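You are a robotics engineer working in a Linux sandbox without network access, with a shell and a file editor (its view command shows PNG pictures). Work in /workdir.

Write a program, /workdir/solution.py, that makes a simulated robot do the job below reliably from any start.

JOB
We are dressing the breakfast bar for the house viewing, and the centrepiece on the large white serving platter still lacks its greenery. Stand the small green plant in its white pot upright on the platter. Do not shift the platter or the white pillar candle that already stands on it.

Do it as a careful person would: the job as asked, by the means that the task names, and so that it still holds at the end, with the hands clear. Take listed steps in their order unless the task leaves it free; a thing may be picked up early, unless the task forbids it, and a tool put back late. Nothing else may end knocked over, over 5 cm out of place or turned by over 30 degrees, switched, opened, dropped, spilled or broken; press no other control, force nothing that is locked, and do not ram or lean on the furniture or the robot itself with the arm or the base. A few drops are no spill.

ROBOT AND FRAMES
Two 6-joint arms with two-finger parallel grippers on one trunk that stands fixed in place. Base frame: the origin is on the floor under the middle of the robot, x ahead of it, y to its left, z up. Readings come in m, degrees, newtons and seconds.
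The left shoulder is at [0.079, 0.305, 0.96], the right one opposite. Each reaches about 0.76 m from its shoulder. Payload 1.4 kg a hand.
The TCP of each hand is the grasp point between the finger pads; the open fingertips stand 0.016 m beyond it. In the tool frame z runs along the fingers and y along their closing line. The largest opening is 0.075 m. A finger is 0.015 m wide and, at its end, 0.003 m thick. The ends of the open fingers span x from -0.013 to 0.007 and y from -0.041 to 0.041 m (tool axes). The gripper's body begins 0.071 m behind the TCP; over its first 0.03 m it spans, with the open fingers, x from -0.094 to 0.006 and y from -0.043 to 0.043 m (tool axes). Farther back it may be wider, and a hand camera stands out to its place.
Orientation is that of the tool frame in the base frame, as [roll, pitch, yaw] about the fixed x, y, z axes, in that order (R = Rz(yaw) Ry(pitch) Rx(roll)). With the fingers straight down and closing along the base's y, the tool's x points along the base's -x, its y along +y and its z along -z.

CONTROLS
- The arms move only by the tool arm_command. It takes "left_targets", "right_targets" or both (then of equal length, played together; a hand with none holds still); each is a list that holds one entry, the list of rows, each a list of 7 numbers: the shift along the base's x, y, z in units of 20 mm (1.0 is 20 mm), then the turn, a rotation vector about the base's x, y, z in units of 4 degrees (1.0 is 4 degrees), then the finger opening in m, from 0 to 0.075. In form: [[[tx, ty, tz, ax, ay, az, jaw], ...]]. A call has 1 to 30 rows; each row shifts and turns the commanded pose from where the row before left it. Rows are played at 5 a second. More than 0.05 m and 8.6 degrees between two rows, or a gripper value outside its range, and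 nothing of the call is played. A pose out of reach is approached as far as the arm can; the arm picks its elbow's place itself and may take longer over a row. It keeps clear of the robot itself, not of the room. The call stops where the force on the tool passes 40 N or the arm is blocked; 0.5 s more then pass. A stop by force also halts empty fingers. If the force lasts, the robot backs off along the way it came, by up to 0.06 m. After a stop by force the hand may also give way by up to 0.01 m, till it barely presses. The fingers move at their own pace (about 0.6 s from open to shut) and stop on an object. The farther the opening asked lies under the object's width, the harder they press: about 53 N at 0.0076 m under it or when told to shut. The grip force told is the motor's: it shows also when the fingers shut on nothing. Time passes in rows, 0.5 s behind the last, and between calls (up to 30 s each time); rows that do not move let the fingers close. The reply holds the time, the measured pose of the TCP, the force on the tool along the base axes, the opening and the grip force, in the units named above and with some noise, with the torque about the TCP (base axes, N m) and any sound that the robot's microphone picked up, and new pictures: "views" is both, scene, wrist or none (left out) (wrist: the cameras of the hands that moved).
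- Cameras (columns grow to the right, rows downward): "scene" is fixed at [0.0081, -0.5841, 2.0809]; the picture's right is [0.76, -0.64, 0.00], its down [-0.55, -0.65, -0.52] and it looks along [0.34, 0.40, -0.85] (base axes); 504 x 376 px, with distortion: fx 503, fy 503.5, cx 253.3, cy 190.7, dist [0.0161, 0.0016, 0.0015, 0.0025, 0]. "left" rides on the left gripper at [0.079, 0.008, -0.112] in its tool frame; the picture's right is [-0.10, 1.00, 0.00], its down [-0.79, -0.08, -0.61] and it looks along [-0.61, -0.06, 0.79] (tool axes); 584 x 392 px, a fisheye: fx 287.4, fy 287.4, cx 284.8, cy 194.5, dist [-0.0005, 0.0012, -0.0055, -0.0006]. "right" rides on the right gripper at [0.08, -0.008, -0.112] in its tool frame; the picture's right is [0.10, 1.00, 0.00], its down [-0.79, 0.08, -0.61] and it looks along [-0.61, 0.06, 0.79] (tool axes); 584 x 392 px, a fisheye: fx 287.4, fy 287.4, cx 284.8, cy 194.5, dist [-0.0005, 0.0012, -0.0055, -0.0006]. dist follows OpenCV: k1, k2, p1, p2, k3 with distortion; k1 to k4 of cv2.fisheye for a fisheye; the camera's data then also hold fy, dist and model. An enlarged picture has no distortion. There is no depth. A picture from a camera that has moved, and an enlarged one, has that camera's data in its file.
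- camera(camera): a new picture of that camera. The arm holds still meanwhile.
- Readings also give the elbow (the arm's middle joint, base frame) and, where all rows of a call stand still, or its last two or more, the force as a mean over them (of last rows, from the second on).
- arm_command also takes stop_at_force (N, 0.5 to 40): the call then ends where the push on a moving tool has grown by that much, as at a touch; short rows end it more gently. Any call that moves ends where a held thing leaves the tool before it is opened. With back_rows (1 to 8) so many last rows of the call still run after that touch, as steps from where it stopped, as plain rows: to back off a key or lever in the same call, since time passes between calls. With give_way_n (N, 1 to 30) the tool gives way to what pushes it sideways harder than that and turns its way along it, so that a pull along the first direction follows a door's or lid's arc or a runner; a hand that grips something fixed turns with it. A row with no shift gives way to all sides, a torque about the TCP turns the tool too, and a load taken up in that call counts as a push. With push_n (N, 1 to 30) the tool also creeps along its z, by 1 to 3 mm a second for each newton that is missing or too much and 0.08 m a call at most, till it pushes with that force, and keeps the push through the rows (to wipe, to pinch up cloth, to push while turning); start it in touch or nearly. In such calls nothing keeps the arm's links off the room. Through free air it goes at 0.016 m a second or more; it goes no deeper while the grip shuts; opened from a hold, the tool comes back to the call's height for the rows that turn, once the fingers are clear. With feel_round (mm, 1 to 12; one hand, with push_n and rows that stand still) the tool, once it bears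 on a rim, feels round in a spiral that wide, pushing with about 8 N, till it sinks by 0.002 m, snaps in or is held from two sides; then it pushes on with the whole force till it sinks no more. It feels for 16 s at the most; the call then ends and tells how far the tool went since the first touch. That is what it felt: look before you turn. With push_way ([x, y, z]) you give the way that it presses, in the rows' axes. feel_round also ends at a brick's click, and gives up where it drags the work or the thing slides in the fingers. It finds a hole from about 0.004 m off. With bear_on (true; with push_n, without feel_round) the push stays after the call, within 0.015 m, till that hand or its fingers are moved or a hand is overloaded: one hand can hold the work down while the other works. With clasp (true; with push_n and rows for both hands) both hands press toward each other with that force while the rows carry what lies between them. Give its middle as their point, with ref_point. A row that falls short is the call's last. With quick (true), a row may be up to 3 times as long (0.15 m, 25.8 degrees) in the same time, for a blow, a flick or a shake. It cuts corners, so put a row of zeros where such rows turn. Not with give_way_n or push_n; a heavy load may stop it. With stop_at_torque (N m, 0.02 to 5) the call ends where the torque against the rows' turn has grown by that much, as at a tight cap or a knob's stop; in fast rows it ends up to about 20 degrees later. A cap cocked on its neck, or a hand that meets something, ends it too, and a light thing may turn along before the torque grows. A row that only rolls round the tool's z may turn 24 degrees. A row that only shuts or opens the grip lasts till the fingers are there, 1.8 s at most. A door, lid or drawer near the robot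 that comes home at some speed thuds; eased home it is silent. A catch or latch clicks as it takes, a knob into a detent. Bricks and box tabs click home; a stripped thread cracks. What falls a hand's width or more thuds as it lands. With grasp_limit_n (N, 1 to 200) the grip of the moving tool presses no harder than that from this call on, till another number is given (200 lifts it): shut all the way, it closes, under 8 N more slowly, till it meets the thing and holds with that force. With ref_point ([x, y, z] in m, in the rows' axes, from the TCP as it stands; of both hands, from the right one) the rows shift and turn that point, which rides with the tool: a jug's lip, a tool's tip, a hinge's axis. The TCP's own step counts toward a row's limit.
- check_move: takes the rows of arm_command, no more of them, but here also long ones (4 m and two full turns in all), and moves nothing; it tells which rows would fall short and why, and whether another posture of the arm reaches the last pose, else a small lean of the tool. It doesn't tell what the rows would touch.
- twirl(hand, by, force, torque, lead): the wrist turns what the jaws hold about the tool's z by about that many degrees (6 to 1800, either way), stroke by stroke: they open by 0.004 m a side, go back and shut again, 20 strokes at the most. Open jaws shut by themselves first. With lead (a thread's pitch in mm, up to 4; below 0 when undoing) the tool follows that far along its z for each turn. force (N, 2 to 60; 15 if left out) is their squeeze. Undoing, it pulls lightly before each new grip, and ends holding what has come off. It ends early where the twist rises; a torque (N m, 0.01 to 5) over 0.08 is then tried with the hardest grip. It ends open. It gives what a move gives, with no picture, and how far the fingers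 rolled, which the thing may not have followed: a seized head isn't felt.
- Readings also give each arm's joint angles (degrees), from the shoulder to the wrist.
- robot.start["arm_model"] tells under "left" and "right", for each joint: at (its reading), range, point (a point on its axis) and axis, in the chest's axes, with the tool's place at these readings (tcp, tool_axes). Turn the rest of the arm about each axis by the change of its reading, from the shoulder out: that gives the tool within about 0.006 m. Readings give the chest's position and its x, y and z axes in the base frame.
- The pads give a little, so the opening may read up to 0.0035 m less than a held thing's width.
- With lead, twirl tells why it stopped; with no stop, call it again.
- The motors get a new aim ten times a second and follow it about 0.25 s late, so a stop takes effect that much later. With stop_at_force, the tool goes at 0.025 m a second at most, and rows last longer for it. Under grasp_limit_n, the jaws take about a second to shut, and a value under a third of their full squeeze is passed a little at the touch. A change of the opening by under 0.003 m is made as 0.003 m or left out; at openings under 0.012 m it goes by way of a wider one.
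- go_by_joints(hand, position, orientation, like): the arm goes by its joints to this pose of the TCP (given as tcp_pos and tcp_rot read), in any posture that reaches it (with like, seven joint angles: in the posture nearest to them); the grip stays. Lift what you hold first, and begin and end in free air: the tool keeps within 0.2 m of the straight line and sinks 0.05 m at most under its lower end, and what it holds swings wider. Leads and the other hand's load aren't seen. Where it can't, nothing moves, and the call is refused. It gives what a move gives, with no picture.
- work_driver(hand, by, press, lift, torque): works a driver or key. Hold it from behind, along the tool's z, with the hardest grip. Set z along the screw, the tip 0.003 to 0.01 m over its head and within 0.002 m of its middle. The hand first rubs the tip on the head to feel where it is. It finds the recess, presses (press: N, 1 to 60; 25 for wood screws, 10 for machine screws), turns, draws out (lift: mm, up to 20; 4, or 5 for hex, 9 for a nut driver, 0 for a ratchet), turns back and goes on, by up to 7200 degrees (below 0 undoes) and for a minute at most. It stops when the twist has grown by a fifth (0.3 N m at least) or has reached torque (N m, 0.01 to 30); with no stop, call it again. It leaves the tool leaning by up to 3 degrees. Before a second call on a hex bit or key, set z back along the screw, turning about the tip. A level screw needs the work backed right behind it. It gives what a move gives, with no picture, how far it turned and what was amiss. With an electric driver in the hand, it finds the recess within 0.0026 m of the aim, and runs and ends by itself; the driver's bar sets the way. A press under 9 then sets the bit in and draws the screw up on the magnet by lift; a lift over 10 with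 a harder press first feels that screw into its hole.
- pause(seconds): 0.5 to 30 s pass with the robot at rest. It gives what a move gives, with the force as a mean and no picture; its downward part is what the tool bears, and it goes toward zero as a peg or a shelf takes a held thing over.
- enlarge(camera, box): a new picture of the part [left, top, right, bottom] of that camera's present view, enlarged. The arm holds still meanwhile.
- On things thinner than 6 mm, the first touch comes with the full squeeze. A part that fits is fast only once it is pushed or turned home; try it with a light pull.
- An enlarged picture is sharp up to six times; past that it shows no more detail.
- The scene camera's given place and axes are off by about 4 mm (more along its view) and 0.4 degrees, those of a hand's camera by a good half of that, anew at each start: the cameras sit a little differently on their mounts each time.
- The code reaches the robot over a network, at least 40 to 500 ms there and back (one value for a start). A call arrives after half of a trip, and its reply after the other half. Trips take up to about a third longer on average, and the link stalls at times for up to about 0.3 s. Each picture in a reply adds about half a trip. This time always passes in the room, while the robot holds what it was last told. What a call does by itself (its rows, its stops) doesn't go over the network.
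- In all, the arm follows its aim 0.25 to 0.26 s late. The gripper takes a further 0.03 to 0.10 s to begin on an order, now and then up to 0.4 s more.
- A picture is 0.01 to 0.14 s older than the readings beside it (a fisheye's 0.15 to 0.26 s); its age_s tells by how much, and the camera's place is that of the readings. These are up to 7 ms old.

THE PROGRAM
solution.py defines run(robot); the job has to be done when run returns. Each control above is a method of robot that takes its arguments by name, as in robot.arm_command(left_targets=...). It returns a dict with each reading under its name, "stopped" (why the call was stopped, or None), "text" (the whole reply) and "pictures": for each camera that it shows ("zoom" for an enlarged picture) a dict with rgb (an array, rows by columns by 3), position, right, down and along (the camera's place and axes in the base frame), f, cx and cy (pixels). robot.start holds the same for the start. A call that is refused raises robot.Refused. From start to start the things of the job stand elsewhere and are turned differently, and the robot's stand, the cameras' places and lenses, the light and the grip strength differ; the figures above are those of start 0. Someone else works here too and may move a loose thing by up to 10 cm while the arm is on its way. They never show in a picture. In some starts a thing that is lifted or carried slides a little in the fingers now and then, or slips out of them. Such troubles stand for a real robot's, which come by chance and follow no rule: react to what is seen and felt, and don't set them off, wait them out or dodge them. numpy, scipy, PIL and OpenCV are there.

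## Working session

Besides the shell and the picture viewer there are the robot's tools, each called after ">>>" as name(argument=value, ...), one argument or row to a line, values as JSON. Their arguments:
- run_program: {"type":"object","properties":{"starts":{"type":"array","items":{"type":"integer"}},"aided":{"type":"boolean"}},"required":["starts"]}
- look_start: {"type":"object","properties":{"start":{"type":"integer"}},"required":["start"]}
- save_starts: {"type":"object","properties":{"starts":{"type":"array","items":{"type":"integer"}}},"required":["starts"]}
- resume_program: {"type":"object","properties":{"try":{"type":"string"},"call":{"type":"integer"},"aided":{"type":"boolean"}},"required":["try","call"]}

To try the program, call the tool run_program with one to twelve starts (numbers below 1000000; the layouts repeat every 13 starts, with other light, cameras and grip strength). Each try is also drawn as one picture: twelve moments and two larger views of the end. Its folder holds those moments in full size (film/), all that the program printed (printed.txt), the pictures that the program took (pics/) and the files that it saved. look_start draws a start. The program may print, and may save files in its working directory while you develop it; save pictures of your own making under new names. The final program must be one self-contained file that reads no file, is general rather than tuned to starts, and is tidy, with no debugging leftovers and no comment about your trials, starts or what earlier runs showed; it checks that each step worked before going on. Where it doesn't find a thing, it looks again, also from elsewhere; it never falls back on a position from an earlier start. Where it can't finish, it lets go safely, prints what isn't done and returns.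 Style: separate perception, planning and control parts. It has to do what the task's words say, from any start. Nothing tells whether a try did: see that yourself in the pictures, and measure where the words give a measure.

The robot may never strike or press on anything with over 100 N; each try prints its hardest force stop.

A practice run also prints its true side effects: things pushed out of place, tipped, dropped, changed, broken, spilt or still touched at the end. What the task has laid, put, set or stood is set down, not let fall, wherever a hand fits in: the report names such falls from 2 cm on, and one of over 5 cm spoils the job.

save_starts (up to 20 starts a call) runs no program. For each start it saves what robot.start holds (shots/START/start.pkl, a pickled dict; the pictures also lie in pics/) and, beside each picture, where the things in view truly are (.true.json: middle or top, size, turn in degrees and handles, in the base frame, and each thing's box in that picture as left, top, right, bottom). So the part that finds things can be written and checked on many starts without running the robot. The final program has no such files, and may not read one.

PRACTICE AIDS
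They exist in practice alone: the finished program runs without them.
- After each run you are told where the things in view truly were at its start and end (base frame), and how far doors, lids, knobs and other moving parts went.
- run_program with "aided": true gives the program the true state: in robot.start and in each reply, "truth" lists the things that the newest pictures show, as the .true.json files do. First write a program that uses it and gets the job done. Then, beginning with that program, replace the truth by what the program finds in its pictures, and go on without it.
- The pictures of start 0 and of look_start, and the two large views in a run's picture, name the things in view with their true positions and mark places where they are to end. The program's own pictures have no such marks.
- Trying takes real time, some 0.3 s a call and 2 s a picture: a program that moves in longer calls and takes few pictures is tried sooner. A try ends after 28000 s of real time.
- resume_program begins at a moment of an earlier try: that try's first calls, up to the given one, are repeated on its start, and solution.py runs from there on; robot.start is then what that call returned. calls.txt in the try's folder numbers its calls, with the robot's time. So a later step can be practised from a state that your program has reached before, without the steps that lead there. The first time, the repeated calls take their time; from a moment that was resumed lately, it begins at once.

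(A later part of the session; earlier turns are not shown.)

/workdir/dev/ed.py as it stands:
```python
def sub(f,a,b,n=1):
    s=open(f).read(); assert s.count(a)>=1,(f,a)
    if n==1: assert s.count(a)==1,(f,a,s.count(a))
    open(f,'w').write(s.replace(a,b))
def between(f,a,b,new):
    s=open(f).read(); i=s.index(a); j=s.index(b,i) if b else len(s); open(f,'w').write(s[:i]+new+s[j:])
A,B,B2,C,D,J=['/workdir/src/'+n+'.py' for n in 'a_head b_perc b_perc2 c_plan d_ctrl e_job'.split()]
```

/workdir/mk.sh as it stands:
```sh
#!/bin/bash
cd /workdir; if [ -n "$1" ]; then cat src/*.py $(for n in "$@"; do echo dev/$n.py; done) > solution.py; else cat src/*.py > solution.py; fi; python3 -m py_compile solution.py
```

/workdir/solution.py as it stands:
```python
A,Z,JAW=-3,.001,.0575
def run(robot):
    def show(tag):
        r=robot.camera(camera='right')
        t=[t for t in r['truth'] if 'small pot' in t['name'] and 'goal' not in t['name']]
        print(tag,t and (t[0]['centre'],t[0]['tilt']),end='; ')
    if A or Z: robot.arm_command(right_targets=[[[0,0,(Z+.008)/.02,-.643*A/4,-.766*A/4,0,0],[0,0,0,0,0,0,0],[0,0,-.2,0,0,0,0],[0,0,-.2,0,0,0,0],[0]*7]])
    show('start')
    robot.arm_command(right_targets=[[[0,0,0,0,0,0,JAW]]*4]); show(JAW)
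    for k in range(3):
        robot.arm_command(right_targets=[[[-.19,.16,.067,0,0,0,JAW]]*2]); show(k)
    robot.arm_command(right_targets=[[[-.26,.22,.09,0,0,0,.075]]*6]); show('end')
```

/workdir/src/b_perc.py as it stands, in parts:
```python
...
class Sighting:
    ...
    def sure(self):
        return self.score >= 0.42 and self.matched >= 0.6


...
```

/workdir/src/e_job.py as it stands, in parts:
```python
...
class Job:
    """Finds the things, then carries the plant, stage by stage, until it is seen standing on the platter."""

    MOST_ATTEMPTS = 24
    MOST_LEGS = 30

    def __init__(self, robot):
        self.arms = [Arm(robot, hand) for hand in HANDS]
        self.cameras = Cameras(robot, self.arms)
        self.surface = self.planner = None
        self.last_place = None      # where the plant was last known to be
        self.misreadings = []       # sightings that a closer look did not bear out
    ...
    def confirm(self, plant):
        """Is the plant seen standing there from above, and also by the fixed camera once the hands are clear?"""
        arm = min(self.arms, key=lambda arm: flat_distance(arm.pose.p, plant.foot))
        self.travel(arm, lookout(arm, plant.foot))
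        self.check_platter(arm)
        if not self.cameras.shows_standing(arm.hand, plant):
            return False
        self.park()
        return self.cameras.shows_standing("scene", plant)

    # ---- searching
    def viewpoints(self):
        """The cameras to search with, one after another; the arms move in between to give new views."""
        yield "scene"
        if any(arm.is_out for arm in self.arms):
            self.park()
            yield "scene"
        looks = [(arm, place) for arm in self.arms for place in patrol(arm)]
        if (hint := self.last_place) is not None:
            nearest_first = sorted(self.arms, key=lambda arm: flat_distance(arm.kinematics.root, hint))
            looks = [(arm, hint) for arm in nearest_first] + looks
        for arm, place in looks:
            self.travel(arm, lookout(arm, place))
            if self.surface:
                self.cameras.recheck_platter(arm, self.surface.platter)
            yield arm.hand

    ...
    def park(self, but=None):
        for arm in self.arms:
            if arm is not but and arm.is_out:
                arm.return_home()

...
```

```bash
cd /workdir; cat src/b_perc2.py; cat src/d_ctrl.py
```

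```text
@dataclass
class Round:
    """An upright round thing: the middle of its top, and its radius."""
    top: np.ndarray
    radius: float

    def rim(self, _eye=None):
        angles = np.arange(0, 360, 4)
        return self.top + self.radius * level(angles), self.top + self.radius * level(angles + 1)

    def pillar(self, eye):
        """The top's far edge, the foot's near edge and the two sides of a pillar on the platter."""
        away = heading_of(self.top - eye)
        grazing = 90 + np.degrees(np.arcsin(min(self.radius / max(flat_distance(self.top, eye), 1e-6), 0.9)))
        arc, foot = away + np.linspace(-80, 80, 20), at_height(self.top, WELL_Z + 0.003)
        drops = np.linspace(0.008, self.top[2] - WELL_Z - 0.012, 16)[:, None] * UP
        sides = np.vstack([self.top + self.radius * level(away + side * grazing) - drops for side in (-1, 1)])
        ends = [np.vstack([self.top - 0.002 * UP + self.radius * level(angles), foot - self.radius * level(angles)])
                for angles in (arc, arc + 1)]
        return np.vstack([ends[0], sides]), np.vstack([ends[1], sides + 1e-3 * UP])


def counter_places(step, z):
    """A grid over the part of the counter that the arms can reach."""
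    x, y = np.meshgrid(np.arange(0.3, 0.82, step), np.arange(-0.6, 0.6, step))
    return np.stack([x.ravel(), y.ravel(), np.full(x.size, z)], -1)


def around(point, reach, step):
    """A level grid around a point."""
    offsets = grid(reach, step)
    return point + np.column_stack([offsets, np.zeros(len(offsets))])


def whiter_inside(view, places, inner, outer):
    """For circles about each place, at points all the way round: the step in whiteness from outer to inner."""
    spokes = level(np.arange(0, 360, 15))
    tones = view.tones(1.0)
    whiteness = tones[..., 0] + tones[..., 1] / 3
    inside, outside = (view.pixel(places[:, None] + radius * spokes) for radius in (inner, outer))
    steps = sample(whiteness, inside) - sample(whiteness, outside)
    return np.where(view.shows(inside, 0) & view.shows(outside, 0), steps, np.nan)


def sight_platter(view, places, slack):
    """The platter at the likeliest of these places, fitted by its rim; it lies within `slack` of the middle one."""
    steps = whiter_inside(view, places, PLATTER_RADIUS - 0.007, PLATTER_RADIUS + 0.007)
    scores = np.nan_to_num(np.clip(steps / 0.25, -1, 1)).mean(1)
    found = places[scores.argmax()]
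    platter = Round(found if slack > 0.01 else places.mean(0), PLATTER_RADIUS)
    leeway = np.diag([slack, slack, 0.0005, 0.001, 0.001, 0.001])
    spread = np.hstack([leeway, -view.doubt(platter.top)])
    draw, covariance, matched = fit_edges(view, platter.rim, platter.top, spread, np.append(found - platter.top, 0),
                                          (0.008, 0.004, 0.002))
    platter = Round(platter.top + (leeway @ draw[:6])[:3], PLATTER_RADIUS)
    return Sighting(platter, scores.max(), matched, draw[6:], covariance[6:, 6:])


def sight_candle(view, platter):
    """The pillar candle on the platter, and how well it matched."""
    shifts = around(np.zeros(3), WELL_RADIUS - CANDLE_RADIUS + 0.015, 0.002)
    candle = Round(at_height(platter.top, CANDLE_TOP), CANDLE_RADIUS)
    points, ahead = candle.pillar(view.eye)
    _, along, normal = edge_frames(view, points, ahead)
    pixels = 0.0015 * view.scale(candle.top)
    strength = edge_strength(view.tones(0.5 * pixels), view.pixel(points + shifts[:, None]), along, normal,
                             max(1.2, pixels))
    scores = np.sqrt(strength).mean(1)
    return Round(candle.top + shifts[scores.argmax()], CANDLE_RADIUS), scores.max()


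def find_trinkets(view, plant):
    """Small pale things on the counter, such as a tealight."""
    places = counter_places(0.004, TRINKET_TOP)
    steps = np.sort(whiter_inside(view, places, 0.5 * TRINKET_RADIUS, 1.8 * TRINKET_RADIUS), axis=1)
    seen = np.isfinite(steps).sum(1)
    scores = np.where(seen >= 9, steps[np.arange(len(steps)), seen // 6], 0.0)
    for height in np.linspace(0, CROWN_HEIGHT, 5):
        rays = unit(places - view.eye)
        scores[np.linalg.norm(np.cross(rays, plant.at(height) - view.eye), axis=1) < LIP_RADIUS] = 0
    trinkets = []
    while scores.max() > 0.35:
        trinkets.append(Round(places[scores.argmax()], TRINKET_RADIUS))
        scores[flat_distance(places, trinkets[-1].top) < 2 * TRINKET_RADIUS] = 0
    return trinkets


class Cameras:
    """Takes the pictures, and finds things in them.  What a hand's camera sees also calibrates its arm."""

    def __init__(self, robot, arms):
        self.robot, self.arms = robot, {arm.hand: arm for arm in arms}

    def _view(self, camera, picture):
        return self.arms[camera].view(picture) if camera in self.arms else View(picture)

    def picture(self, camera):
        return self._view(camera, self.robot.camera(camera=camera)["pictures"][camera])

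    def close_up(self, camera, view, point, radius):
        """An enlarged picture around a point; the view itself where enlarging would not help."""
        middle, reach = view.pixel(point), radius * view.scale(point)
        low, high = np.maximum(middle - reach, 0), np.minimum(middle + reach, view.size)
        if (high - low).min() < 20 or ((high - low) / view.size).max() > 0.6:
            return view
        reply = self.robot.enlarge(camera=camera, box=[int(edge) for edge in (*low, *high)])
        return self._view(camera, reply["pictures"]["zoom"])

    def search_platter(self, camera):
        """The platter and its candle, or None."""
        view = self.picture(camera)
        rough = sight_platter(view, counter_places(0.007, RIM_Z), 0.03)
        if rough.score < 0.45:
            return None
        view = self.close_up(camera, view, rough.thing.top + 0.02 * UP, 0.15)
        platter = sight_platter(view, around(rough.thing.top, 0.012, 0.003), 0.03)
        candle, score = sight_candle(view, platter.thing)
        return (platter.thing, candle) if platter.score > 0.45 and score > 0.45 else None

    def search_plant(self, camera, floor_at, unlikeliness):
        """The best sighting of the plant anywhere on the counter, or None."""
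        view, sightings = self.picture(camera), []
        for crown in find_crowns(view)[:3]:
            place = view.on_level(crown, COUNTER_Z + 0.065)
            close = self.close_up(camera, view, place, 0.125)
            crown = min(find_crowns(close) or [close.pixel(place)],
                        key=lambda pixel: np.linalg.norm(pixel - close.pixel(place)))
            sighting = sight_plant(close, resting_guesses(close, crown, floor_at), 0.022)
            sighting.score -= unlikeliness(sighting.thing)
            if sighting.sure:
                return sighting
            sightings.append(sighting)
        return max(sightings, key=lambda sighting: sighting.score, default=None)

    def recheck_plant(self, arm, plant, slack):
        """The plant as a hand's camera sees it near an estimate, or None."""
        view = self.close_up(arm.hand, self.picture(arm.hand), plant.at(0.03), 0.065)
        sighting = sight_plant(view, swung_guesses(plant), 0.012 + 3 * slack, slack,
                               depths=(-0.014, 0.0, 0.014), rolls=(-5.0, 0.0, 5.0))
        if sighting.score < 0.3 or sighting.matched < 0.5:
            return None
        arm.learn(sighting)
        return sighting.thing

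    def shows_standing(self, camera, plant):
        """Are the leaves where those of this standing plant belong, and as large?"""
        view = self.close_up(camera, self.picture(camera), plant.at(0.06), 0.125)
        crown = sight_crown(view, plant)
        return crown is not None and np.linalg.norm(crown.offset) < 0.03 and crown.width > 0.6

    def recheck_platter(self, arm, platter):
        """Calibrate an arm on the platter's rim; tells whether the rim was seen."""
        sighting = sight_platter(self.picture(arm.hand), around(platter.top, 0.03, 0.003), 0.0005)
        seen = sighting.score > 0.2 and sighting.matched > 0.3
        if seen:
            arm.learn(sighting)
        return seen


# ================================================================== control

class Setback(Exception):
    """A step did not go as planned."""


class Arm:
    """One arm.  Its readings are a little off; poses going in and out here are corrected for that.

    The error is modelled as an offset for each joint and a level shift, and is learnt from the hand's camera.
    """

    ERROR_DOUBT = np.array([*np.radians([1.1, 0.8, 0.8, 2.5, 2.5, 2.5]), 0.008, 0.008])
    ERROR_DRIFT = np.array([*np.radians([0.2, 0.2, 0.2, 0.4, 0.4, 0.4]), 0.004, 0.004])
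    ELBOW_RESERVE = 0.007       # nearer to full stretch, neither the moves nor the force readings are sound
    FRICTION = np.radians([0.17, 0.68, 0.42, 0.26, 0.4, 0.28])    # how far each joint trails its command

    def __init__(self, robot, hand):
        self.robot, self.hand = robot, hand
        self.kinematics = Kinematics(robot.start, hand)
        self.error, self.error_covariance = np.zeros(8), np.diag(self.ERROR_DOUBT ** 2)
        self.sag, self.direction = np.zeros(6), np.zeros(6)
        self.jaw = JAW_OPEN
        self._note(robot.start)
        self.aim = self.reading
        self.raised = Pose(at_height(self.reading.p - [0.02, 0, 0], COUNTER_Z + 0.1), self.reading.R)
        root = self.kinematics.root
        self.home = self.raised.turned(np.radians(np.copysign(28, root[1])) * UP, root)

    def _note(self, reply):
        self.reading = Pose(np.array(reply[f"{self.hand}_tcp_pos"]),
                            Rotation.from_euler("xyz", reply[f"{self.hand}_tcp_rot"], degrees=True).as_matrix())
        self.joints = self.kinematics.solve(self.reading)[0]
        self.gap = reply[f"{self.hand}_finger_gap"]

    def _pose_with(self, joints, error):
        return self.kinematics.pose(joints + error[:6]).shifted([*error[6:], 0])

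    @property
    def pose(self):
        return self._pose_with(self.joints, self.error)

    @property
    def is_out(self):
        return flat_distance(self.reading.p, self.home.p) > 0.05 or self.reading.gap_to(self.home)[1] > 20

    def pose_at(self, joints, rise):
        """The pose at these readings, with the shoulder turned further so that the hand rises."""
        radius = flat_distance(self._pose_with(joints, self.error).p, self.kinematics.root)
        return self._pose_with(joints - np.eye(6)[1] * rise / radius, self.error)

    def reach(self, pose):
        """The readings at a pose, and how many degrees the joints have to spare there."""
        joints, stretch = self.kinematics.solve(pose.shifted([*-self.error[6:], 0]))
        joints = joints - self.error[:6]
        low, high = self.kinematics.limits.T
        spare = np.degrees(np.minimum(joints - low, high - joints).min(-1))
        return joints, np.minimum(spare, (stretch - self.ELBOW_RESERVE) / 0.0015)

    def joints_near(self, pose):
        """The readings at a pose or, where the arm does not get there, as near as it gets."""
        short = max(self.ELBOW_RESERVE - self.kinematics.solve(pose.shifted([*-self.error[6:], 0]))[1], 0.0)
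        inward = level(heading_of(self.kinematics.root - self.kinematics.wrist(pose)))
        return self._within_limits(self.reach(pose.shifted(1.1 * short * inward))[0])

    def nearest(self, pose):
        return self._pose_with(self.joints_near(pose), self.error)

    def _within_limits(self, joints):
        return np.clip(joints, *(self.kinematics.limits.T + np.radians([[0.8], [-0.8]])))

    # ---- the hand's camera

    def view(self, picture):
        """A picture of this hand's camera, placed where the hand actually is."""
        pose = self.pose
        correction = pose @ self.reading.inverse()
        moved = dict(picture, position=correction.p + correction.R @ np.array(picture["position"]))
        for axis in ("right", "down", "along"):
            moved[axis] = correction.R @ np.array(picture[axis])
        twists = []
        for nudge in self._error_spread().T:
            change = self._pose_with(self.joints, self.error + 0.01 * nudge) @ pose.inverse()
            twists.append(100 * np.concatenate([change.p, Rotation.from_matrix(change.R).as_rotvec()]))
        return View(moved, np.array(twists).T)

    def _error_spread(self):
        return np.linalg.cholesky(self.error_covariance + np.diag(self.ERROR_DRIFT ** 2))

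    def doubt_anew(self):
        """Let the next sightings overrule what has been learnt so far."""
        self.error_covariance = np.diag(self.ERROR_DOUBT ** 2)

    def learn(self, sighting):
        """Improve the error model from a sighting made with this hand's camera."""
        spread = self._error_spread()
        self.error = self.error + spread @ sighting.camera_draw
        self.error_covariance = spread @ sighting.camera_covariance @ spread.T

    # ---- moving

    def _play(self, aims, **options):
        """Send the aims, which are poses as the joints read them, as rows."""
        for first in range(0, len(aims), 30):
            part = aims[first:first + 30]
            rows = [[*map(float, (end.p - start.p) / 0.02), *map(float, np.degrees(turn_between(start.R, end.R)) / 4),
                     float(self.jaw)] for start, end in zip([self.aim, *part], part)]
            try:
                reply = self.robot.arm_command(**{f"{self.hand}_targets": [rows]}, **options)
            except self.robot.Refused as refusal:
                raise Setback(f"a move was refused: {refusal}") from refusal
            self._note(reply)
            self.aim = self.reading if reply["stopped"] else part[-1]
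            if reply["stopped"]:
                raise Setback(reply["stopped"])

    def follow(self, poses, step=0.025, spin=5.0):
        """Pass through the poses in straight lines, leading each joint by its friction."""
        aims, last, joints, before = [], self.pose, self.joints, self.joints
        for pose in poses:
            distance, angle = last.gap_to(pose)
            count = int(max(1, np.ceil(distance / step - 0.2), np.ceil(angle / spin - 0.2)))
            for i in range(count):
                previous, joints = joints, self.joints_near(last.towards(pose, (i + 1) / count))
                moving = np.abs(joints - previous) > np.radians(0.02)
                self.direction = np.where(moving, np.sign(joints - previous), self.direction)
                command = self._within_limits(joints + self.direction * self.FRICTION - self.sag)
                aims += self._split(aims[-1] if aims else self.aim, self.kinematics.pose(command))
            last = pose
        self._play(aims + aims[-1:])
        distance, angle = self.reading.gap_to(self.aim)
        if distance > 0.03 or angle > 7:
            raise Setback(f"the {self.hand} hand did not get where it was sent")
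        surprise = np.clip(self.joints - command + self.direction * self.FRICTION - self.sag, -0.01, 0.01)
        moved = np.abs(self.joints - before) > np.radians(0.15)
        self.sag = np.clip(self.sag + np.where(moved, 0.6, 0.3) * surprise, -0.025, 0.025)

    @staticmethod
    def _split(start, end):
        """The end pose, with as many poses before it as keep each row within its limits."""
        distance, angle = start.gap_to(end)
        count = 1 + int(max(distance / 0.045, angle / 8))
        return [start.towards(end, (i + 1) / count) for i in range(count)]

    def return_home(self):
        """Nothing holds the hand up at home; if it is off its aim there, the aim is out of step and is set anew."""
        try:
            self.follow(travel_route(self, self.home))
        finally:
            if self.reading.gap_to(self.aim)[0] > 0.015:
                self.aim, self.sag = self.reading, np.zeros(6)

    def settle(self, pose, tolerance=0.002):
        """Make up for what the last move fell short of a pose."""
        for _ in range(2):
            if self.pose.gap_to(pose)[0] > tolerance:
                self.follow([pose], step=0.004)

    def set_jaw(self, opening, **options):
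        self.jaw = min(opening, JAW_OPEN)
        self._play([self.aim] * 4, **options)

    @property
    def holds_pot(self):
        return self.jaw == 0 and 2 * FOOT_RADIUS < self.gap < 2 * LIP_RADIUS + 0.004


class Load:
    """The plant in a hand.  The leaves hide the pot, but show how it sits between the fingers."""

    # The crown looks lower in the hand's picture the farther the plant has tipped forward: shares, and degrees.
    TIPPING = (0.2, 0.31, 0.47, 0.65, 1.0, 1.1), (115.0, 80.0, 45.0, 32.0, 0.0, -3.0)

    def __init__(self, move, crown_before, view):
        """From the move that took it, its crown as seen before the fingers shut, and a view after that."""
        arm, tool = move.arm, move.arm.pose
        self.arm, self.joints, self.level = arm, arm.joints, tool.p[2]
        self.is_firm = move.is_firm and 2 * wall_radius(0.015) < arm.gap < 2 * LIP_RADIUS
        self.grip = grip_on(move.plant, tool)
        self.up = self.grip.R @ tool.R[2]
        held = held_plant(tool, self.grip)
        under_leaves = (view.eye - held.foot) @ held.axis > PLANT_HEIGHT + 0.03
        self.crown = sight_crown(view, held) if under_leaves else None
        if self.crown and crown_before:
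            pushed = (self.crown.offset - crown_before.offset) @ unit(np.cross(held.axis, tool.R[:, 1]))
            slid = np.clip(0.5 * pushed, -0.006, 0.006)
            tipped = np.degrees((pushed - slid) / (CROWN_HEIGHT - self.grip.p[2]))
            self.grip = self._tipped(self.grip, np.clip(tipped, -15, 15)).shifted([-slid, 0, 0])
        self.first_grip = self.grip

    @staticmethod
    def _tipped(grip, angle):
        return grip.turned([0, -np.radians(angle), 0], (grip.p[2] + 0.004) * UP)

    def update(self, view):
        """Follow the plant's tipping, and what the arm has learnt about the height at which it took hold."""
        grip = self.first_grip.shifted((self.arm.pose_at(self.joints, 0.0).p[2] - self.level) * self.up)
        if self.crown:
            crown = sight_crown(view, held_plant(self.arm.pose, self.first_grip))
            grip = self._tipped(grip, np.interp(crown.height / self.crown.height if crown else 0.0, *self.TIPPING))
        self.grip = grip
```

```bash
cd /workdir; cat src/c_plan.py
```

```text
# ================================================================= planning

def finger_profile():
    """A finger's outline in the tool's x and z, with its thickness, from the straight edge round to the heel."""
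    corners = np.array([(0.008, -0.055, 0.020), (0.005, 0.016, 0.004), (-0.008, 0.016, 0.004), (-0.017, 0.0, 0.006),
                        (-0.034, -0.016, 0.010), (-0.054, -0.033, 0.015), (-0.074, -0.042, 0.020),
                        (-0.090, -0.046, 0.022)])
    pieces = [np.linspace(a, b, count, endpoint=False)
              for a, b, count in zip(corners, corners[1:], (9, 1, 1, 2, 4, 3, 2))]
    return np.vstack([*pieces, corners[-1:]])


def hand_points():
    """Points on the fingers (from shut on the pot to wide open), the body, the camera and the wrist."""
    points = [(x, side * y, z) for x, z, thickness in finger_profile()[8:] for side in (-1, 1)
              for y in (WALL_RADIUS, JAW_OPEN / 2 + thickness)]
    for x, half, z in ((0.008, 0.057, -0.055), (-0.094, 0.045, -0.07), (-0.094, 0.045, -0.1), (0.1, 0.02, -0.112),
                       (0.105, 0.02, -0.135), (-0.08, 0.04, -0.2), (0.0, 0.04, -0.2)):
        points += [(x, -half, z), (x, half, z)]
    return np.array(points)


HAND_POINTS, PLANT_POINTS = hand_points(), plant_points(1.12)
HAND_CAMERA = np.array([[0.08, 0.0, -0.112]])


@dataclass
class Surface:
    """The counter with what stands on it."""
    platter: Round
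    candle: Round
    trinkets: tuple = ()

    def floor(self, points, margin=0.0):
        """Height of the counter or the platter; each place counts as lying `margin` nearer to the rim."""
        out = flat_distance(points, self.platter.top)
        dish = np.interp(out + margin, (WELL_RADIUS, WELL_RADIUS + 0.014, PLATTER_RADIUS),
                         (WELL_Z, WELL_Z + 0.01, RIM_Z))
        return np.where(out < PLATTER_RADIUS + margin, dish, COUNTER_Z)

    @property
    def things(self):
        return self.candle, *self.trinkets

    def is_served(self, plant):
        return plant.tilt < 10 and flat_distance(plant.foot, self.platter.top) < WELL_RADIUS - 0.01

    def clearance(self, points, margin, things):
        """The least height of the points (last axis but one) over the floor and the given things."""
        z = self.floor(points, margin)
        for thing in things:
            under = flat_distance(points, thing.top) < thing.radius + 0.007
            z = np.where(under, np.maximum(z, thing.top[2]), z)
        return (points[..., 2] - z).min(-1)


def grip_pose(lean, height, short=0.0):
    """The tool beside an upright plant at the origin, pointing along +x and `lean` degrees down."""
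    lean, height, short = np.broadcast_arrays(np.radians(lean), height, short)
    sin, cos, zero = np.sin(lean), np.cos(lean), 0 * lean
    axes = [np.stack(v, -1) for v in ((sin, zero, cos), (zero, zero - 1, zero), (cos, zero, -sin))]
    return Pose(np.stack([-short, zero, height], -1), np.stack(axes, -1))


def grip_on(plant, tool):
    """The grip that results when the jaws shut and draw the plant into their middle plane."""
    closing = tool.R[:, 1]
    axis = unit(plant.axis - (plant.axis @ closing) * closing)
    forward = np.cross(axis, closing)
    foot = plant.at(0.035) - 0.035 * axis
    lean = np.degrees(np.arctan2(-tool.R[:, 2] @ axis, tool.R[:, 2] @ forward))
    return grip_pose(lean, (tool.p - foot) @ axis, (foot - tool.p) @ forward)


def held_plant(tool, grip):
    frame = tool @ grip.inverse()
    return Plant(frame.p, frame.R[:, 2])


def into_leaves(grips, half_opening):
    """How deep the fingers reach into the crown at each grip."""
    x, z, _ = finger_profile().T
    edge = np.stack([x, 0 * x, z], -1)
    edge = np.vstack([edge[:-1] + share * np.diff(edge, axis=0) for share in (0, 0.33, 0.67)])
    points = grips.points(np.vstack([edge + [0, side * half_opening, 0] for side in (-1, 1)]))
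    crown = np.interp(points[..., 2], *CROWN_PROFILE, left=0, right=0)
    return np.maximum(crown - np.hypot(points[..., 0], points[..., 1]), 0).max(-1)


def usable_grips():
    """Grips on the pot that keep the fingers fairly clear of the leaves."""
    upright = [(lean, height, 0.004) for lean in range(34, 56, 3) for height in np.arange(0.028, 0.047, 0.002)]
    others = [(lean, height, 0.0) for lean in range(-170, 40, 10) for height in (0.03, 0.04)]
    grips = grip_pose(*np.array(upright + others).T)
    return grips[into_leaves(grips, wall_radius(0.04)) < 0.012]


def are_firm(grips, plant):
    """A lying plant that is taken from its crown's side hides its pot, and its leaves are in the way."""
    return (plant.tilt < 30) | (grips.R[..., 2, 2] > -np.sin(np.radians(47)))


def grip_costs(grips, plant):
    """Fingers that press on the leaves push a standing plant along; a lying one cannot give way to them."""
    tolerated = 0.006 if plant.tilt < 30 else 0.0025
    return ((into_leaves(grips, wall_radius(0.04)) / tolerated) ** 2 + np.abs(grips.p[:, 2] - 0.04) / 0.01
            + np.where(are_firm(grips, plant), 0.0, 10.0))


def release_costs(slants, drops):
    """The cost of letting the plant go a little aslant or aloft."""
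    return (slants / 5.5) ** 2 + drops / 0.004


def release_table(grips):
    """[held, posed]: the cost of letting go with the hand posed as for another grip."""
    slants = np.arccos(np.clip(grips.R[..., 2] @ grips.R[..., 2].T, -1, 1))
    drops = grips.p[:, 2] - grips.p[:, 2, None] - FOOT_RADIUS * slants
    costs = release_costs(np.degrees(slants), np.maximum(drops, 0))
    return np.where((np.degrees(slants) < 10) & (drops > -0.0015), costs, np.inf)


def rolled_grips(grips):
    """Each grip also rolled a little and moved towards its lower finger, which adds reach; and the added costs."""
    rolls = np.array([0.0, -5, 5, -10, 10, -14, 14, -18, 18])[:, None]
    shifts = np.clip(-rolls / 10, -1, 1) * [0, 0.006, 0]
    rolled = Pose((grips.p + shifts[:, None]).reshape(-1, 3),
                  (turn(np.radians(rolls) * [1, 0, 0])[:, None] @ grips.R).reshape(-1, 3, 3))
    return rolled, np.repeat((rolls / 8) ** 2, len(grips.p)) + (into_leaves(rolled, JAW_OPEN / 2) / 0.008) ** 2


def tipped_grips(grip):
    """The grip with the plant a little aslant or aloft, as it may still be let go; and the added costs."""
    ways = np.array([(roll, pitch, drop) for roll in (0, -4, 4) for pitch in (0, -3, 3, -6, 6, -9, 9)
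                     for drop in (0, 0.003, 0.006, 0.01)])
    spins, slants = np.radians(ways * [1, 1, 0]), np.hypot(ways[:, 0], ways[:, 1])
    lifts = ways[:, 2] + FOOT_RADIUS * np.radians(slants)
    return Pose(lifts[:, None] * UP, turn(spins)) @ grip, release_costs(slants, ways[:, 2])


def way_out(hold, axis):
    """The direction in which a hand backs off a plant: along the fingers, but staying under the leaves."""
    back, forward = -hold.R[..., 2], unit(np.cross(axis, hold.R[..., 1]))
    outward, rise = dot(back, forward)[..., None], dot(back, axis)[..., None]
    return unit(outward * forward + np.minimum(rise, 0.27 * np.abs(outward)) * axis)


def holds_on(plant, grips):
    """Tool poses [grip, way] for every way round the plant."""
    spins = turn(np.radians(np.arange(0, 360, 4.0))[:, None] * UP)
    return Pose(plant.foot, plant.frame.R @ spins) @ grips[:, None]


def radial_hand(heading, pitch):
    """Orientation of a hand that points along a heading and `pitch` degrees down, straight edges underneath."""
    return turn(np.radians(heading + 180) * UP) @ grip_pose(180 - pitch, 0).R


def hook_on(plant, hand):
    """The pose, for a hand of this orientation, in which the fingers' straight edges bear on the leaves."""
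    points, crown = plant_points(0.9), plant.at(CROWN_HEIGHT)
    leaves = (plant.frame.points(points[points[:, 2] > LIP_TOP]) - crown) @ hand
    touched = leaves[leaves[:, 0].argmin()]
    return Pose(crown + hand @ [touched[0] + 0.005, 0.0, touched[2]], hand)


@dataclass
class Move:
    """One arm's hold on the plant, either to take it up or to put it down."""
    arm: object
    hold: Pose
    plant: Plant
    cost: float

    @property
    def is_firm(self):
        return are_firm(grip_on(self.plant, self.hold), self.plant)

    def backed(self, distance, rise=0.0):
        return self.hold.shifted(distance * way_out(self.hold, self.plant.axis) + rise * UP)

    @property
    def near_look(self):
        return self.arm.nearest(self.backed(NEAR_LOOK, 0.012))

    @property
    def far_look(self):
        far = self.backed(FAR_LOOK, 0.04)
        return self.arm.nearest(far) if self.arm.nearest(far).gap_to(far)[0] < 0.015 else self.near_look


@dataclass
class Rake:
    """One arm's way to draw the plant nearer: it hooks its fingers over the leaves and pulls."""
    arm: object
    hook: Pose
    pull: np.ndarray
    cost: float


class Planner:
    """Chooses holds and stopovers so that the plant ends upright on the platter in few, safe carries."""

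    CARRY_COST, LYING_COST = 4.0, 15.0
    LYING_TILTS = (68, 83, 98, 113)
    RAKE_STROKE = 0.085
    SIDES = (-1, 1)     # the hand keeps rolled to one side during a carry, so that the plant never turns over

    def __init__(self, arms, surface):
        self.arms, self.surface = arms, surface
        self.grips = usable_grips()
        goals, goal_costs = self._platter_places()
        stopovers = self._counter_places()
        self.places = goals + stopovers
        self.is_goal = np.arange(len(self.places)) < len(goals)
        holding = np.array([self._hold_table(arm) for arm in arms])     # [arm, side, place, grip]
        gripping = np.array([grip_costs(self.grips, plant) + self.LYING_COST * (plant.tilt > 30)
                             for plant in stopovers])
        releasing = release_table(self.grips)
        self.to_go = np.concatenate([goal_costs, np.full(len(stopovers), np.inf)])
        for _ in range(4):
            posed = (holding + self.to_go[:, None]).min(2)
            self.once_held = (posed[:, :, None] + releasing).min(-1) + self.CARRY_COST
            taking = holding[:, :, len(goals):] + gripping + self.once_held[:, :, None]
            self.to_go[len(goals):] = taking.min((0, 1, 3))

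    def _platter_places(self):
        """Places on the platter's flat well, the cheaper the farther from the candle."""
        spots = at_height(self.surface.platter.top, WELL_Z) + (WELL_RADIUS - 0.025) * level(np.arange(0, 360, 7.5))
        room = flat_distance(spots, self.surface.candle.top) - CANDLE_RADIUS - CROWN_RADIUS
        return [Plant(spot, UP) for spot in spots[room > 0.004]], np.maximum(0.022 - room[room > 0.004], 0) / 0.005

    def _counter_places(self):
        """Stopovers between the arms, no nearer to the counter's edge than the platter reaches."""
        platter, places = self.surface.platter.top, []
        side = 1 if platter[1] < 0.1 else -1
        for column, x in enumerate((-0.135, -0.1, -0.065, -0.03)):
            for row, y in enumerate((0.17, 0.21, 0.25, 0.29, 0.33, 0.37)):
                middle = platter + [x, side * y, 0]
                if any(flat_distance(middle, thing.top) < thing.radius + 0.075
                       for thing in (self.surface.platter, *self.surface.trinkets)):
                    continue
                places.append(Plant(at_height(middle, COUNTER_Z), UP))
                if column % 2 and row % 2:
                    places += [Plant.resting(middle, [(self.LYING_TILTS[0], heading)], self.surface.floor)
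                               for heading in range(0, 360, 30)]
        return places

    def _ways_to_leave(self, place):
        """A place as planned and, if the plant is to lie there, also with the pot held higher; and the added costs."""
        if place.tilt < 30:
            return [(place, 0.0)]
        return [(Plant.resting(place.middle, [(tilt, heading_of(place.axis))], self.surface.floor), 3.0 * index)
                for index, tilt in enumerate(self.LYING_TILTS)]

    def _hold_table(self, arm):
        rows = []
        for plant in self.places:
            costs, joints = self._hold_costs(arm, holds_on(plant, self.grips), plant)
            rows.append([np.where(self._on_side(joints, side), costs, np.inf).min(1) for side in self.SIDES])
        return np.swapaxes(rows, 0, 1)

    @staticmethod
    def _on_side(joints, side):
        return side * joints[..., 5] > -np.radians(40)

    def _hold_costs(self, arm, holds, plant):
        """Cost of each hold, from its reach and its clearance and those of the way to it; also its joints."""
        costs, joints = np.full(holds.p.shape[:-1], np.inf), np.zeros((*holds.p.shape[:-1], 6))
        usable = holds.R[..., 2, 2] < -0.3
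        joints[usable], slack = arm.reach(holds[usable])
        usable[usable], slack = slack > 1.5, slack[slack > 1.5]
        holds = holds[usable]
        back = way_out(holds, plant.axis)
        points, clearance, candle = holds.points(HAND_POINTS), self.surface.clearance, [self.surface.candle]
        gap = clearance(points, 0.003, candle)
        cost = np.maximum(9 - slack, 0) / 4 + np.maximum(0.005 - gap, 0) / 0.002
        cost += np.where(gap < 0, np.inf, 0) + 3.0 * (clearance(points, 0.003, self.surface.trinkets) < 0)
        for distance, rise in ((0.02, 0.008), (0.05, 0.02), (NEAR_LOOK, 0.02)):
            shift = distance * back + rise * UP
            cost += np.where(clearance(points + shift[:, None], 0.003, candle) < 0.002, np.inf, 0)
        look = holds.shifted(NEAR_LOOK * back)
        cost += np.maximum(3 - arm.reach(look)[1], 0) / 2 + (holds.R[:, 2, 1] / 0.35) ** 2
        sight_line = plant.at(0.02) + np.linspace(0.3, 0.7, 5)[:, None] * (look.points(HAND_CAMERA) - plant.at(0.02))
        cost += 10.0 * (clearance(sight_line - 0.02 * UP, 0.0, candle) < -0.01)
        wrist = arm.kinematics.wrist(look)
        for other in self.arms:
            if other is not arm:
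                cost += np.maximum(0.14 - flat_distance(wrist, other.kinematics.root), 0) / 0.01
                cost += np.maximum(0.19 - flat_distance(wrist, other.home.p), 0) / 0.02
        costs[usable] = cost + np.maximum(0.13 - wrist[:, 0], 0) / 0.01
        return costs, joints

    @staticmethod
    def _change_costs(arm, joints, planned):
        """Cost of the way from where the arm is, and of departing from a move that is under way."""
        costs = 0.5 * np.linalg.norm(joints - arm.joints, axis=-1)
        if planned is None:
            return costs
        change = np.linalg.norm(joints - arm.reach(planned.hold)[0], axis=-1) if planned.arm is arm else np.inf
        return costs + np.minimum(3 * change, 3.0)

    def pick(self, plant, failed=(), planned=None):
        """The best way to take the plant up, or None; holds like those that failed are avoided."""
        grips, extra = rolled_grips(self.grips)
        base = np.arange(len(extra)) % len(self.grips.p)
        holds = holds_on(plant, grips)
        extra = (extra + grip_costs(self.grips, plant)[base])[:, None]
        for move in failed:
            if flat_distance(move.plant.foot, plant.foot) < 0.03:
                extra = extra + 2.0 * (dot(holds.R[..., 2], move.hold.R[:, 2]) > np.cos(np.radians(12)))
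        moves = []
        for arm, once_held in zip(self.arms, self.once_held):
            costs, joints = self._hold_costs(arm, holds, plant)
            costs += np.min([np.where(self._on_side(joints, side), rest[base, None], np.inf)
                             for side, rest in zip(self.SIDES, once_held)], 0)
            moves.append(best_move(arm, holds, plant, costs + extra + self._change_costs(arm, joints, planned)))
        return cheapest(moves)

    def put(self, arm, grip, firm, planned=None):
        """The best way to put down the plant that is held with this grip, or None.

        Unless the grip is firm, the counter is preferred to the platter, so that the plant is taken anew.
        """
        grips, extra = tipped_grips(grip)
        sides = [side for side in self.SIDES if self._on_side(arm.joints, side)]
        to_go = np.minimum(self.to_go, 100.0) + (0.0 if firm else self.LYING_COST) * self.is_goal
        best = None
        for index in np.argsort(to_go):
            if best and to_go[index] > best.cost:
                break
            for plant, added in self._ways_to_leave(self.places[index]):
                holds = holds_on(plant, grips)
                costs, joints = self._hold_costs(arm, holds, plant)
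                costs += np.where(np.any([self._on_side(joints, side) for side in sides], 0), 0, np.inf)
                costs += extra[:, None] + self._change_costs(arm, joints, planned) + to_go[index] + added
                best = cheapest([best, best_move(arm, holds, plant, costs)])
        return best

    def rake(self, plant):
        """The best way to draw the plant nearer over the bare counter, or None."""
        rakes, crown = [], plant.at(CROWN_HEIGHT)
        for arm in self.arms:
            heading = heading_of(crown - arm.kinematics.root)
            for pitch in range(10, 60, 5):
                hook = hook_on(plant, radial_hand(heading, pitch))
                for swerve in range(-45, 46, 15):
                    pull = -self.RAKE_STROKE * level(heading + swerve)
                    if arm.reach(hook)[1] > 1.5 and self._is_free_to_rake(plant, hook, pull):
                        rakes.append(Rake(arm, hook, pull, abs(swerve) - pitch))
        return cheapest(rakes)

    def _is_free_to_rake(self, plant, hook, pull):
        """Does the hand pass over everything, and the plant keep its distance from things and the counter's edge?"""
        surface, shifts = self.surface, np.linspace(0, 1, 8)[:, None, None] * pull
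        candle = Round(surface.candle.top, CANDLE_RADIUS + 0.035)
        if surface.clearance(hook.points(HAND_POINTS) + shifts, 0.01, (candle, *surface.trinkets)).min() < 0.006:
            return False
        way = np.array([plant.at(0.02), plant.at(CROWN_HEIGHT)]) + shifts * (1.8 if plant.tilt < 30 else 1.0)
        for thing in (surface.platter, *surface.trinkets):
            room = flat_distance(way, thing.top).min(1) - thing.radius
            if room[0] < -0.02 or room.min() < min(room[0], CROWN_RADIUS + 0.005):
                return False
        return way[..., 0].min() > surface.platter.top[0] - PLATTER_RADIUS - 0.02

    def way_in(self, move):
        """Poses from the near look to the hold, raised where the hand has to pass over something."""
        poses, rise = [move.hold], 0.0
        for distance in np.linspace(0, NEAR_LOOK, 16)[1:]:
            gap = self.surface.clearance(move.backed(distance).points(HAND_POINTS), 0.006, self.surface.things)
            rise = min(max(rise, 0.006 - gap), 0.5 * distance)
            poses.append(move.backed(distance, rise))
        return poses[::-1]

    def headroom(self, pose, grip, things):
        """How far a hand and the plant in it are above what is under them."""
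        return self.surface.clearance(pose.points(np.vstack([HAND_POINTS, grip.inverse().points(PLANT_POINTS)])),
                                      0.012, things)

    def carry_route(self, arm, grip, goal):
        """Poses that take the held plant over a goal, low above the counter, so that it cannot fall far."""
        def rise_needed(pose):
            arriving = flat_distance(pose.p, goal.p) < 0.025
            return CARRY_HEADROOM - self.headroom(pose, grip, () if arriving else self.surface.things)

        return route(arm, goal, rise_needed)


def travel_route(arm, goal):
    """Poses that take the empty hand to a goal, above everything on the counter."""
    return [*route(arm, goal, lambda pose: TRAVEL_Z - pose.points(HAND_POINTS)[:, 2].min()), goal]


def route(arm, goal, rise_needed):
    """The straight way by the joints, with the shoulder turned to give each pose the height that it needs."""
    start, end = arm.joints, arm.joints_near(goal)
    count = 2 + int(max(np.degrees(np.abs(end - start).max()) / 3, arm.pose.gap_to(goal)[0] / 0.012))
    joints = np.linspace(start, end, count)
    apart = np.abs(np.subtract.outer(range(count), range(count)))
    rises = np.zeros(count)
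    for _ in range(3):
        poses = [arm.pose_at(q, rise) for q, rise in zip(joints, rises)]
        rises = np.maximum((rises + [rise_needed(pose) for pose in poses] - 0.006 * apart).max(1), 0)
    return [arm.pose_at(q, rise) for q, rise in zip(joints, rises)]


def lookout(arm, place):
    """A pose from which a hand's camera looks down on a place."""
    root = arm.kinematics.root
    heading, distance = heading_of(place - root), np.clip(flat_distance(place, root) - 0.05, 0.25, 0.46)
    return Pose(at_height(root + distance * level(heading), TRAVEL_Z + 0.025), radial_hand(heading, 80))


def patrol(arm):
    """Places on the counter that an arm looks over when there is no better hint."""
    root = arm.kinematics.root
    return [root + 0.4 * level(-np.copysign(heading, root[1])) for heading in (15, 50)]


def best_move(arm, holds, plant, costs):
    best = np.unravel_index(costs.argmin(), costs.shape)
    return Move(arm, holds[best], plant, costs[best]) if np.isfinite(costs[best]) else None


def cheapest(moves):
    return min(filter(None, moves), key=lambda move: move.cost, default=None)
```

```bash
cd /workdir/dev; cp -r ../src ../bak/src_ctx7; cat > /tmp/e1.py <<'EOF'
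from ed import *
sub(J,'''        yield "scene"
        if any(arm.is_out for arm in self.arms):
            self.park()
            yield "scene"
''','''        self.park()
        yield "scene"
''')
sub(B,'''        return self.score >= 0.42 and self.matched >= 0.6
''','''        return self.matched >= 0.6 and self.score + 0.3 * self.matched >= 0.6
''')
sub(J,'MOST_ATTEMPTS = 24','MOST_ATTEMPTS = 36')
EOF
PYTHONPATH=. python3 /tmp/e1.py; cd ..; ./mk.sh trace; cat dev/trace.py | head -80; cat dev/sum.sh
```

```text
import pickle
np.set_printoptions(precision=1,suppress=True,linewidth=170)
_T={'truth':None,'clock':0}
def _thing(T,name):
    for t in T or []:
        if name in t['name'] and 'goal' not in t['name']: return t
class _Spy:
    def __init__(s,r): s._r=r; s.start=r.start; s.Refused=r.Refused; _T['truth']=r.start.get('truth')
    def __getattr__(s,n):
        f=getattr(s._r,n)
        def g(**k):
            r=f(**k); _T['n']=_T.get('n',0)+1
            if 'out of reach' in r.get('text',''): _p('SHORT',r['text'][r['text'].find('out of reach')+45:][:110].replace('\n',' '))
            if 'clock' in r: _T['clock']=r['clock']; _T['r']=r
            if r.get('pictures'):
                _T['truth']=r.get('truth')
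                for nm in ('platter','candle','tealight','coaster'):
                    t=_thing(_T['truth'],nm)
                    if t:
                        c=np.array(t['centre'])*1000
                        if nm in _T and np.abs(c-_T[nm]).max()>0.9: _p('MOVED',nm,c-_T[nm])
                        if nm not in _T or np.abs(c-_T[nm]).max()>0.9: _T[nm]=c
            return r
        return g
def _tr(arm=None):
    t=_thing(_T['truth'],'small pot')
    if not t: return ''
    c=np.array(t['centre'])
    if t['tilt']<30: c=c-.008*level(np.array(t['yaw']))
    return ' | true %.0f %.0f z%.0f yaw %d tilt %d'%(*(c[:2]*1000),(c[2]-.955)*1000,t['yaw'],t['tilt'])
def _p(*a):
    with open('trace.txt','a') as f: print('%3d %3.0fs'%(_T.get('n',0),_T['clock']),*a,file=f)
_pr=print
def print(*a,**k):
    _pr(*a,**k)
    if not k: _p('>>>',*a)
def _pl(p): return '(%.0f %.0f) tilt %.0f/%.0f'%(*(p.at(.055)[:2]*1000),p.tilt,heading_of(p.axis))
def _g(g): return 'lean %.0f h %.0f s %.0f'%(np.degrees(np.arctan2(-g.R[2,2],g.R[0,2])),g.p[2]*1000,-g.p[0]*1000)
def _m(m):
    if not m: return 'none'
    q,sl=m.arm.reach(m.hold); z=m.hold.R[:,2]
    return '%s %s hd %.0f roll %.0f slack %.0f cost %.1f %s'%(m.arm.hand[0],_g(grip_on(m.plant,m.hold)),heading_of(z),np.degrees(np.arcsin(m.hold.R[2,1])),sl,m.cost,_pl(m.plant))
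def _wrap(owner,name,fmt):
    f=owner[name] if isinstance(owner,dict) else getattr(owner,name)
    def g(*a,**k):
        r=f(*a,**k); t=fmt(r,*a,**k)
        if t: _p(name,t)
        return r
    if isinstance(owner,dict): owner[name]=g
    else: setattr(owner,name,g)
_G=globals()
_wrap(_G,'sight_plant',lambda r,v,g,*a,**k:'%.2f %.2f n%d '%(r.score,r.matched,len(g))+_pl(r.thing)+_tr())
_wrap(_G,'sight_platter',lambda r,*a:'%.2f %.2f '%(r.score,r.matched)+str(r.thing.top[:2]*1000))
_wrap(_G,'sight_candle',lambda r,v,p:'%.2f '%r[1]+str((r[0].top-p.top)[:2]*1000))
_wrap(_G,'sight_crown',lambda r,*a:str(r and '%s w%.2f h%.2f'%(r.offset*1000,r.width,r.height))+_tr())
_wrap(_G,'find_trinkets',lambda r,*a:str([tuple((t.top[:2]*1000).round().astype(int).tolist()) for t in r]))
_wrap(Planner,'pick',lambda r,*a:_m(r))
_wrap(Planner,'put',lambda r,s,arm,g,*a:'[%s] room %.0f estz %.0f '%(_g(g),1000*s.headroom(arm.pose,g,()),1000*(held_plant(arm.pose,g).at(.055)[2]-.955))+_m(r))
_wrap(Arm,'learn',lambda r,a,s:'%s %s'%(np.degrees(a.error[:6]),a.error[6:]*1000))
_wrap(Arm,'set_jaw',lambda r,a,*x,**k:'gap %.1f'%(a.gap*1000))
_lg=Job.let_go
def _let(j):
    if j.engaged: a=j.engaged.arm; _p('release',_tr(),'lag %.1f'%((a.reading.p-a.aim.p)[2]*1000),'F',np.round(_T['r'].get(a.hand+'_force',0)))
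    _lg(j)
Job.let_go=_let
_wrap(Arm,'settle',lambda r,a,p,*x:'miss %s %.1f'%((a.pose.p-p.p)*1000,a.pose.gap_to(p)[1])+' F %s'%np.round(_T['r'][a.hand+'_force']))
def _ov(r,view,outline,pivot,spread,shift,reaches):
    if view._doubt is None: return
    tw=spread@r[0]; Q=turn(tw[3:]); P=pivot+tw[:3]+(outline(pivot+(view.eye-pivot-tw[:3])@Q)[0]-pivot)@Q.T
    im=np.ascontiguousarray(view.rgb[:,:,::-1]).copy()
    for u in view.pixel(P): cv2.circle(im,(int(round(u[0])),int(round(u[1]))),1,(0,0,255),-1)
    _T['k']=_T.get('k',0)+1; cv2.imwrite('ov%03d_%02d.png'%(_T['n'],_T['k']),im)
_wrap(_G,'fit_edges',_ov)
_run=run
def run(robot): _run(_Spy(robot))
def _vd(v): return dict(rgb=v.rgb,position=v.eye,right=v.axes[0],down=v.axes[1],along=v.axes[2],f=v.focal[0],fy=v.focal[1],cx=v.centre[0],cy=v.centre[1],dist=v.dist,model='fisheye' if v.fisheye else None)
_D=[]
def _dump(kind,**k):
    _D.append(dict(kind=kind,n=_T.get('n',0),truth=_thing(_T['truth'],'small pot'),**k))
#!/bin/bash
# short digest of a run's traces
for d in /workdir/runs/$1_start*; do echo "== $(basename $d)"; grep -E "SHORT|MOVED|>>>|release|FAIL|rake" $d/trace.txt | sed -e 's/stopped in row.*held thing left.*/LEFT TOOL/' -e 's/Trying again: //' | cut -c1-170; done
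```

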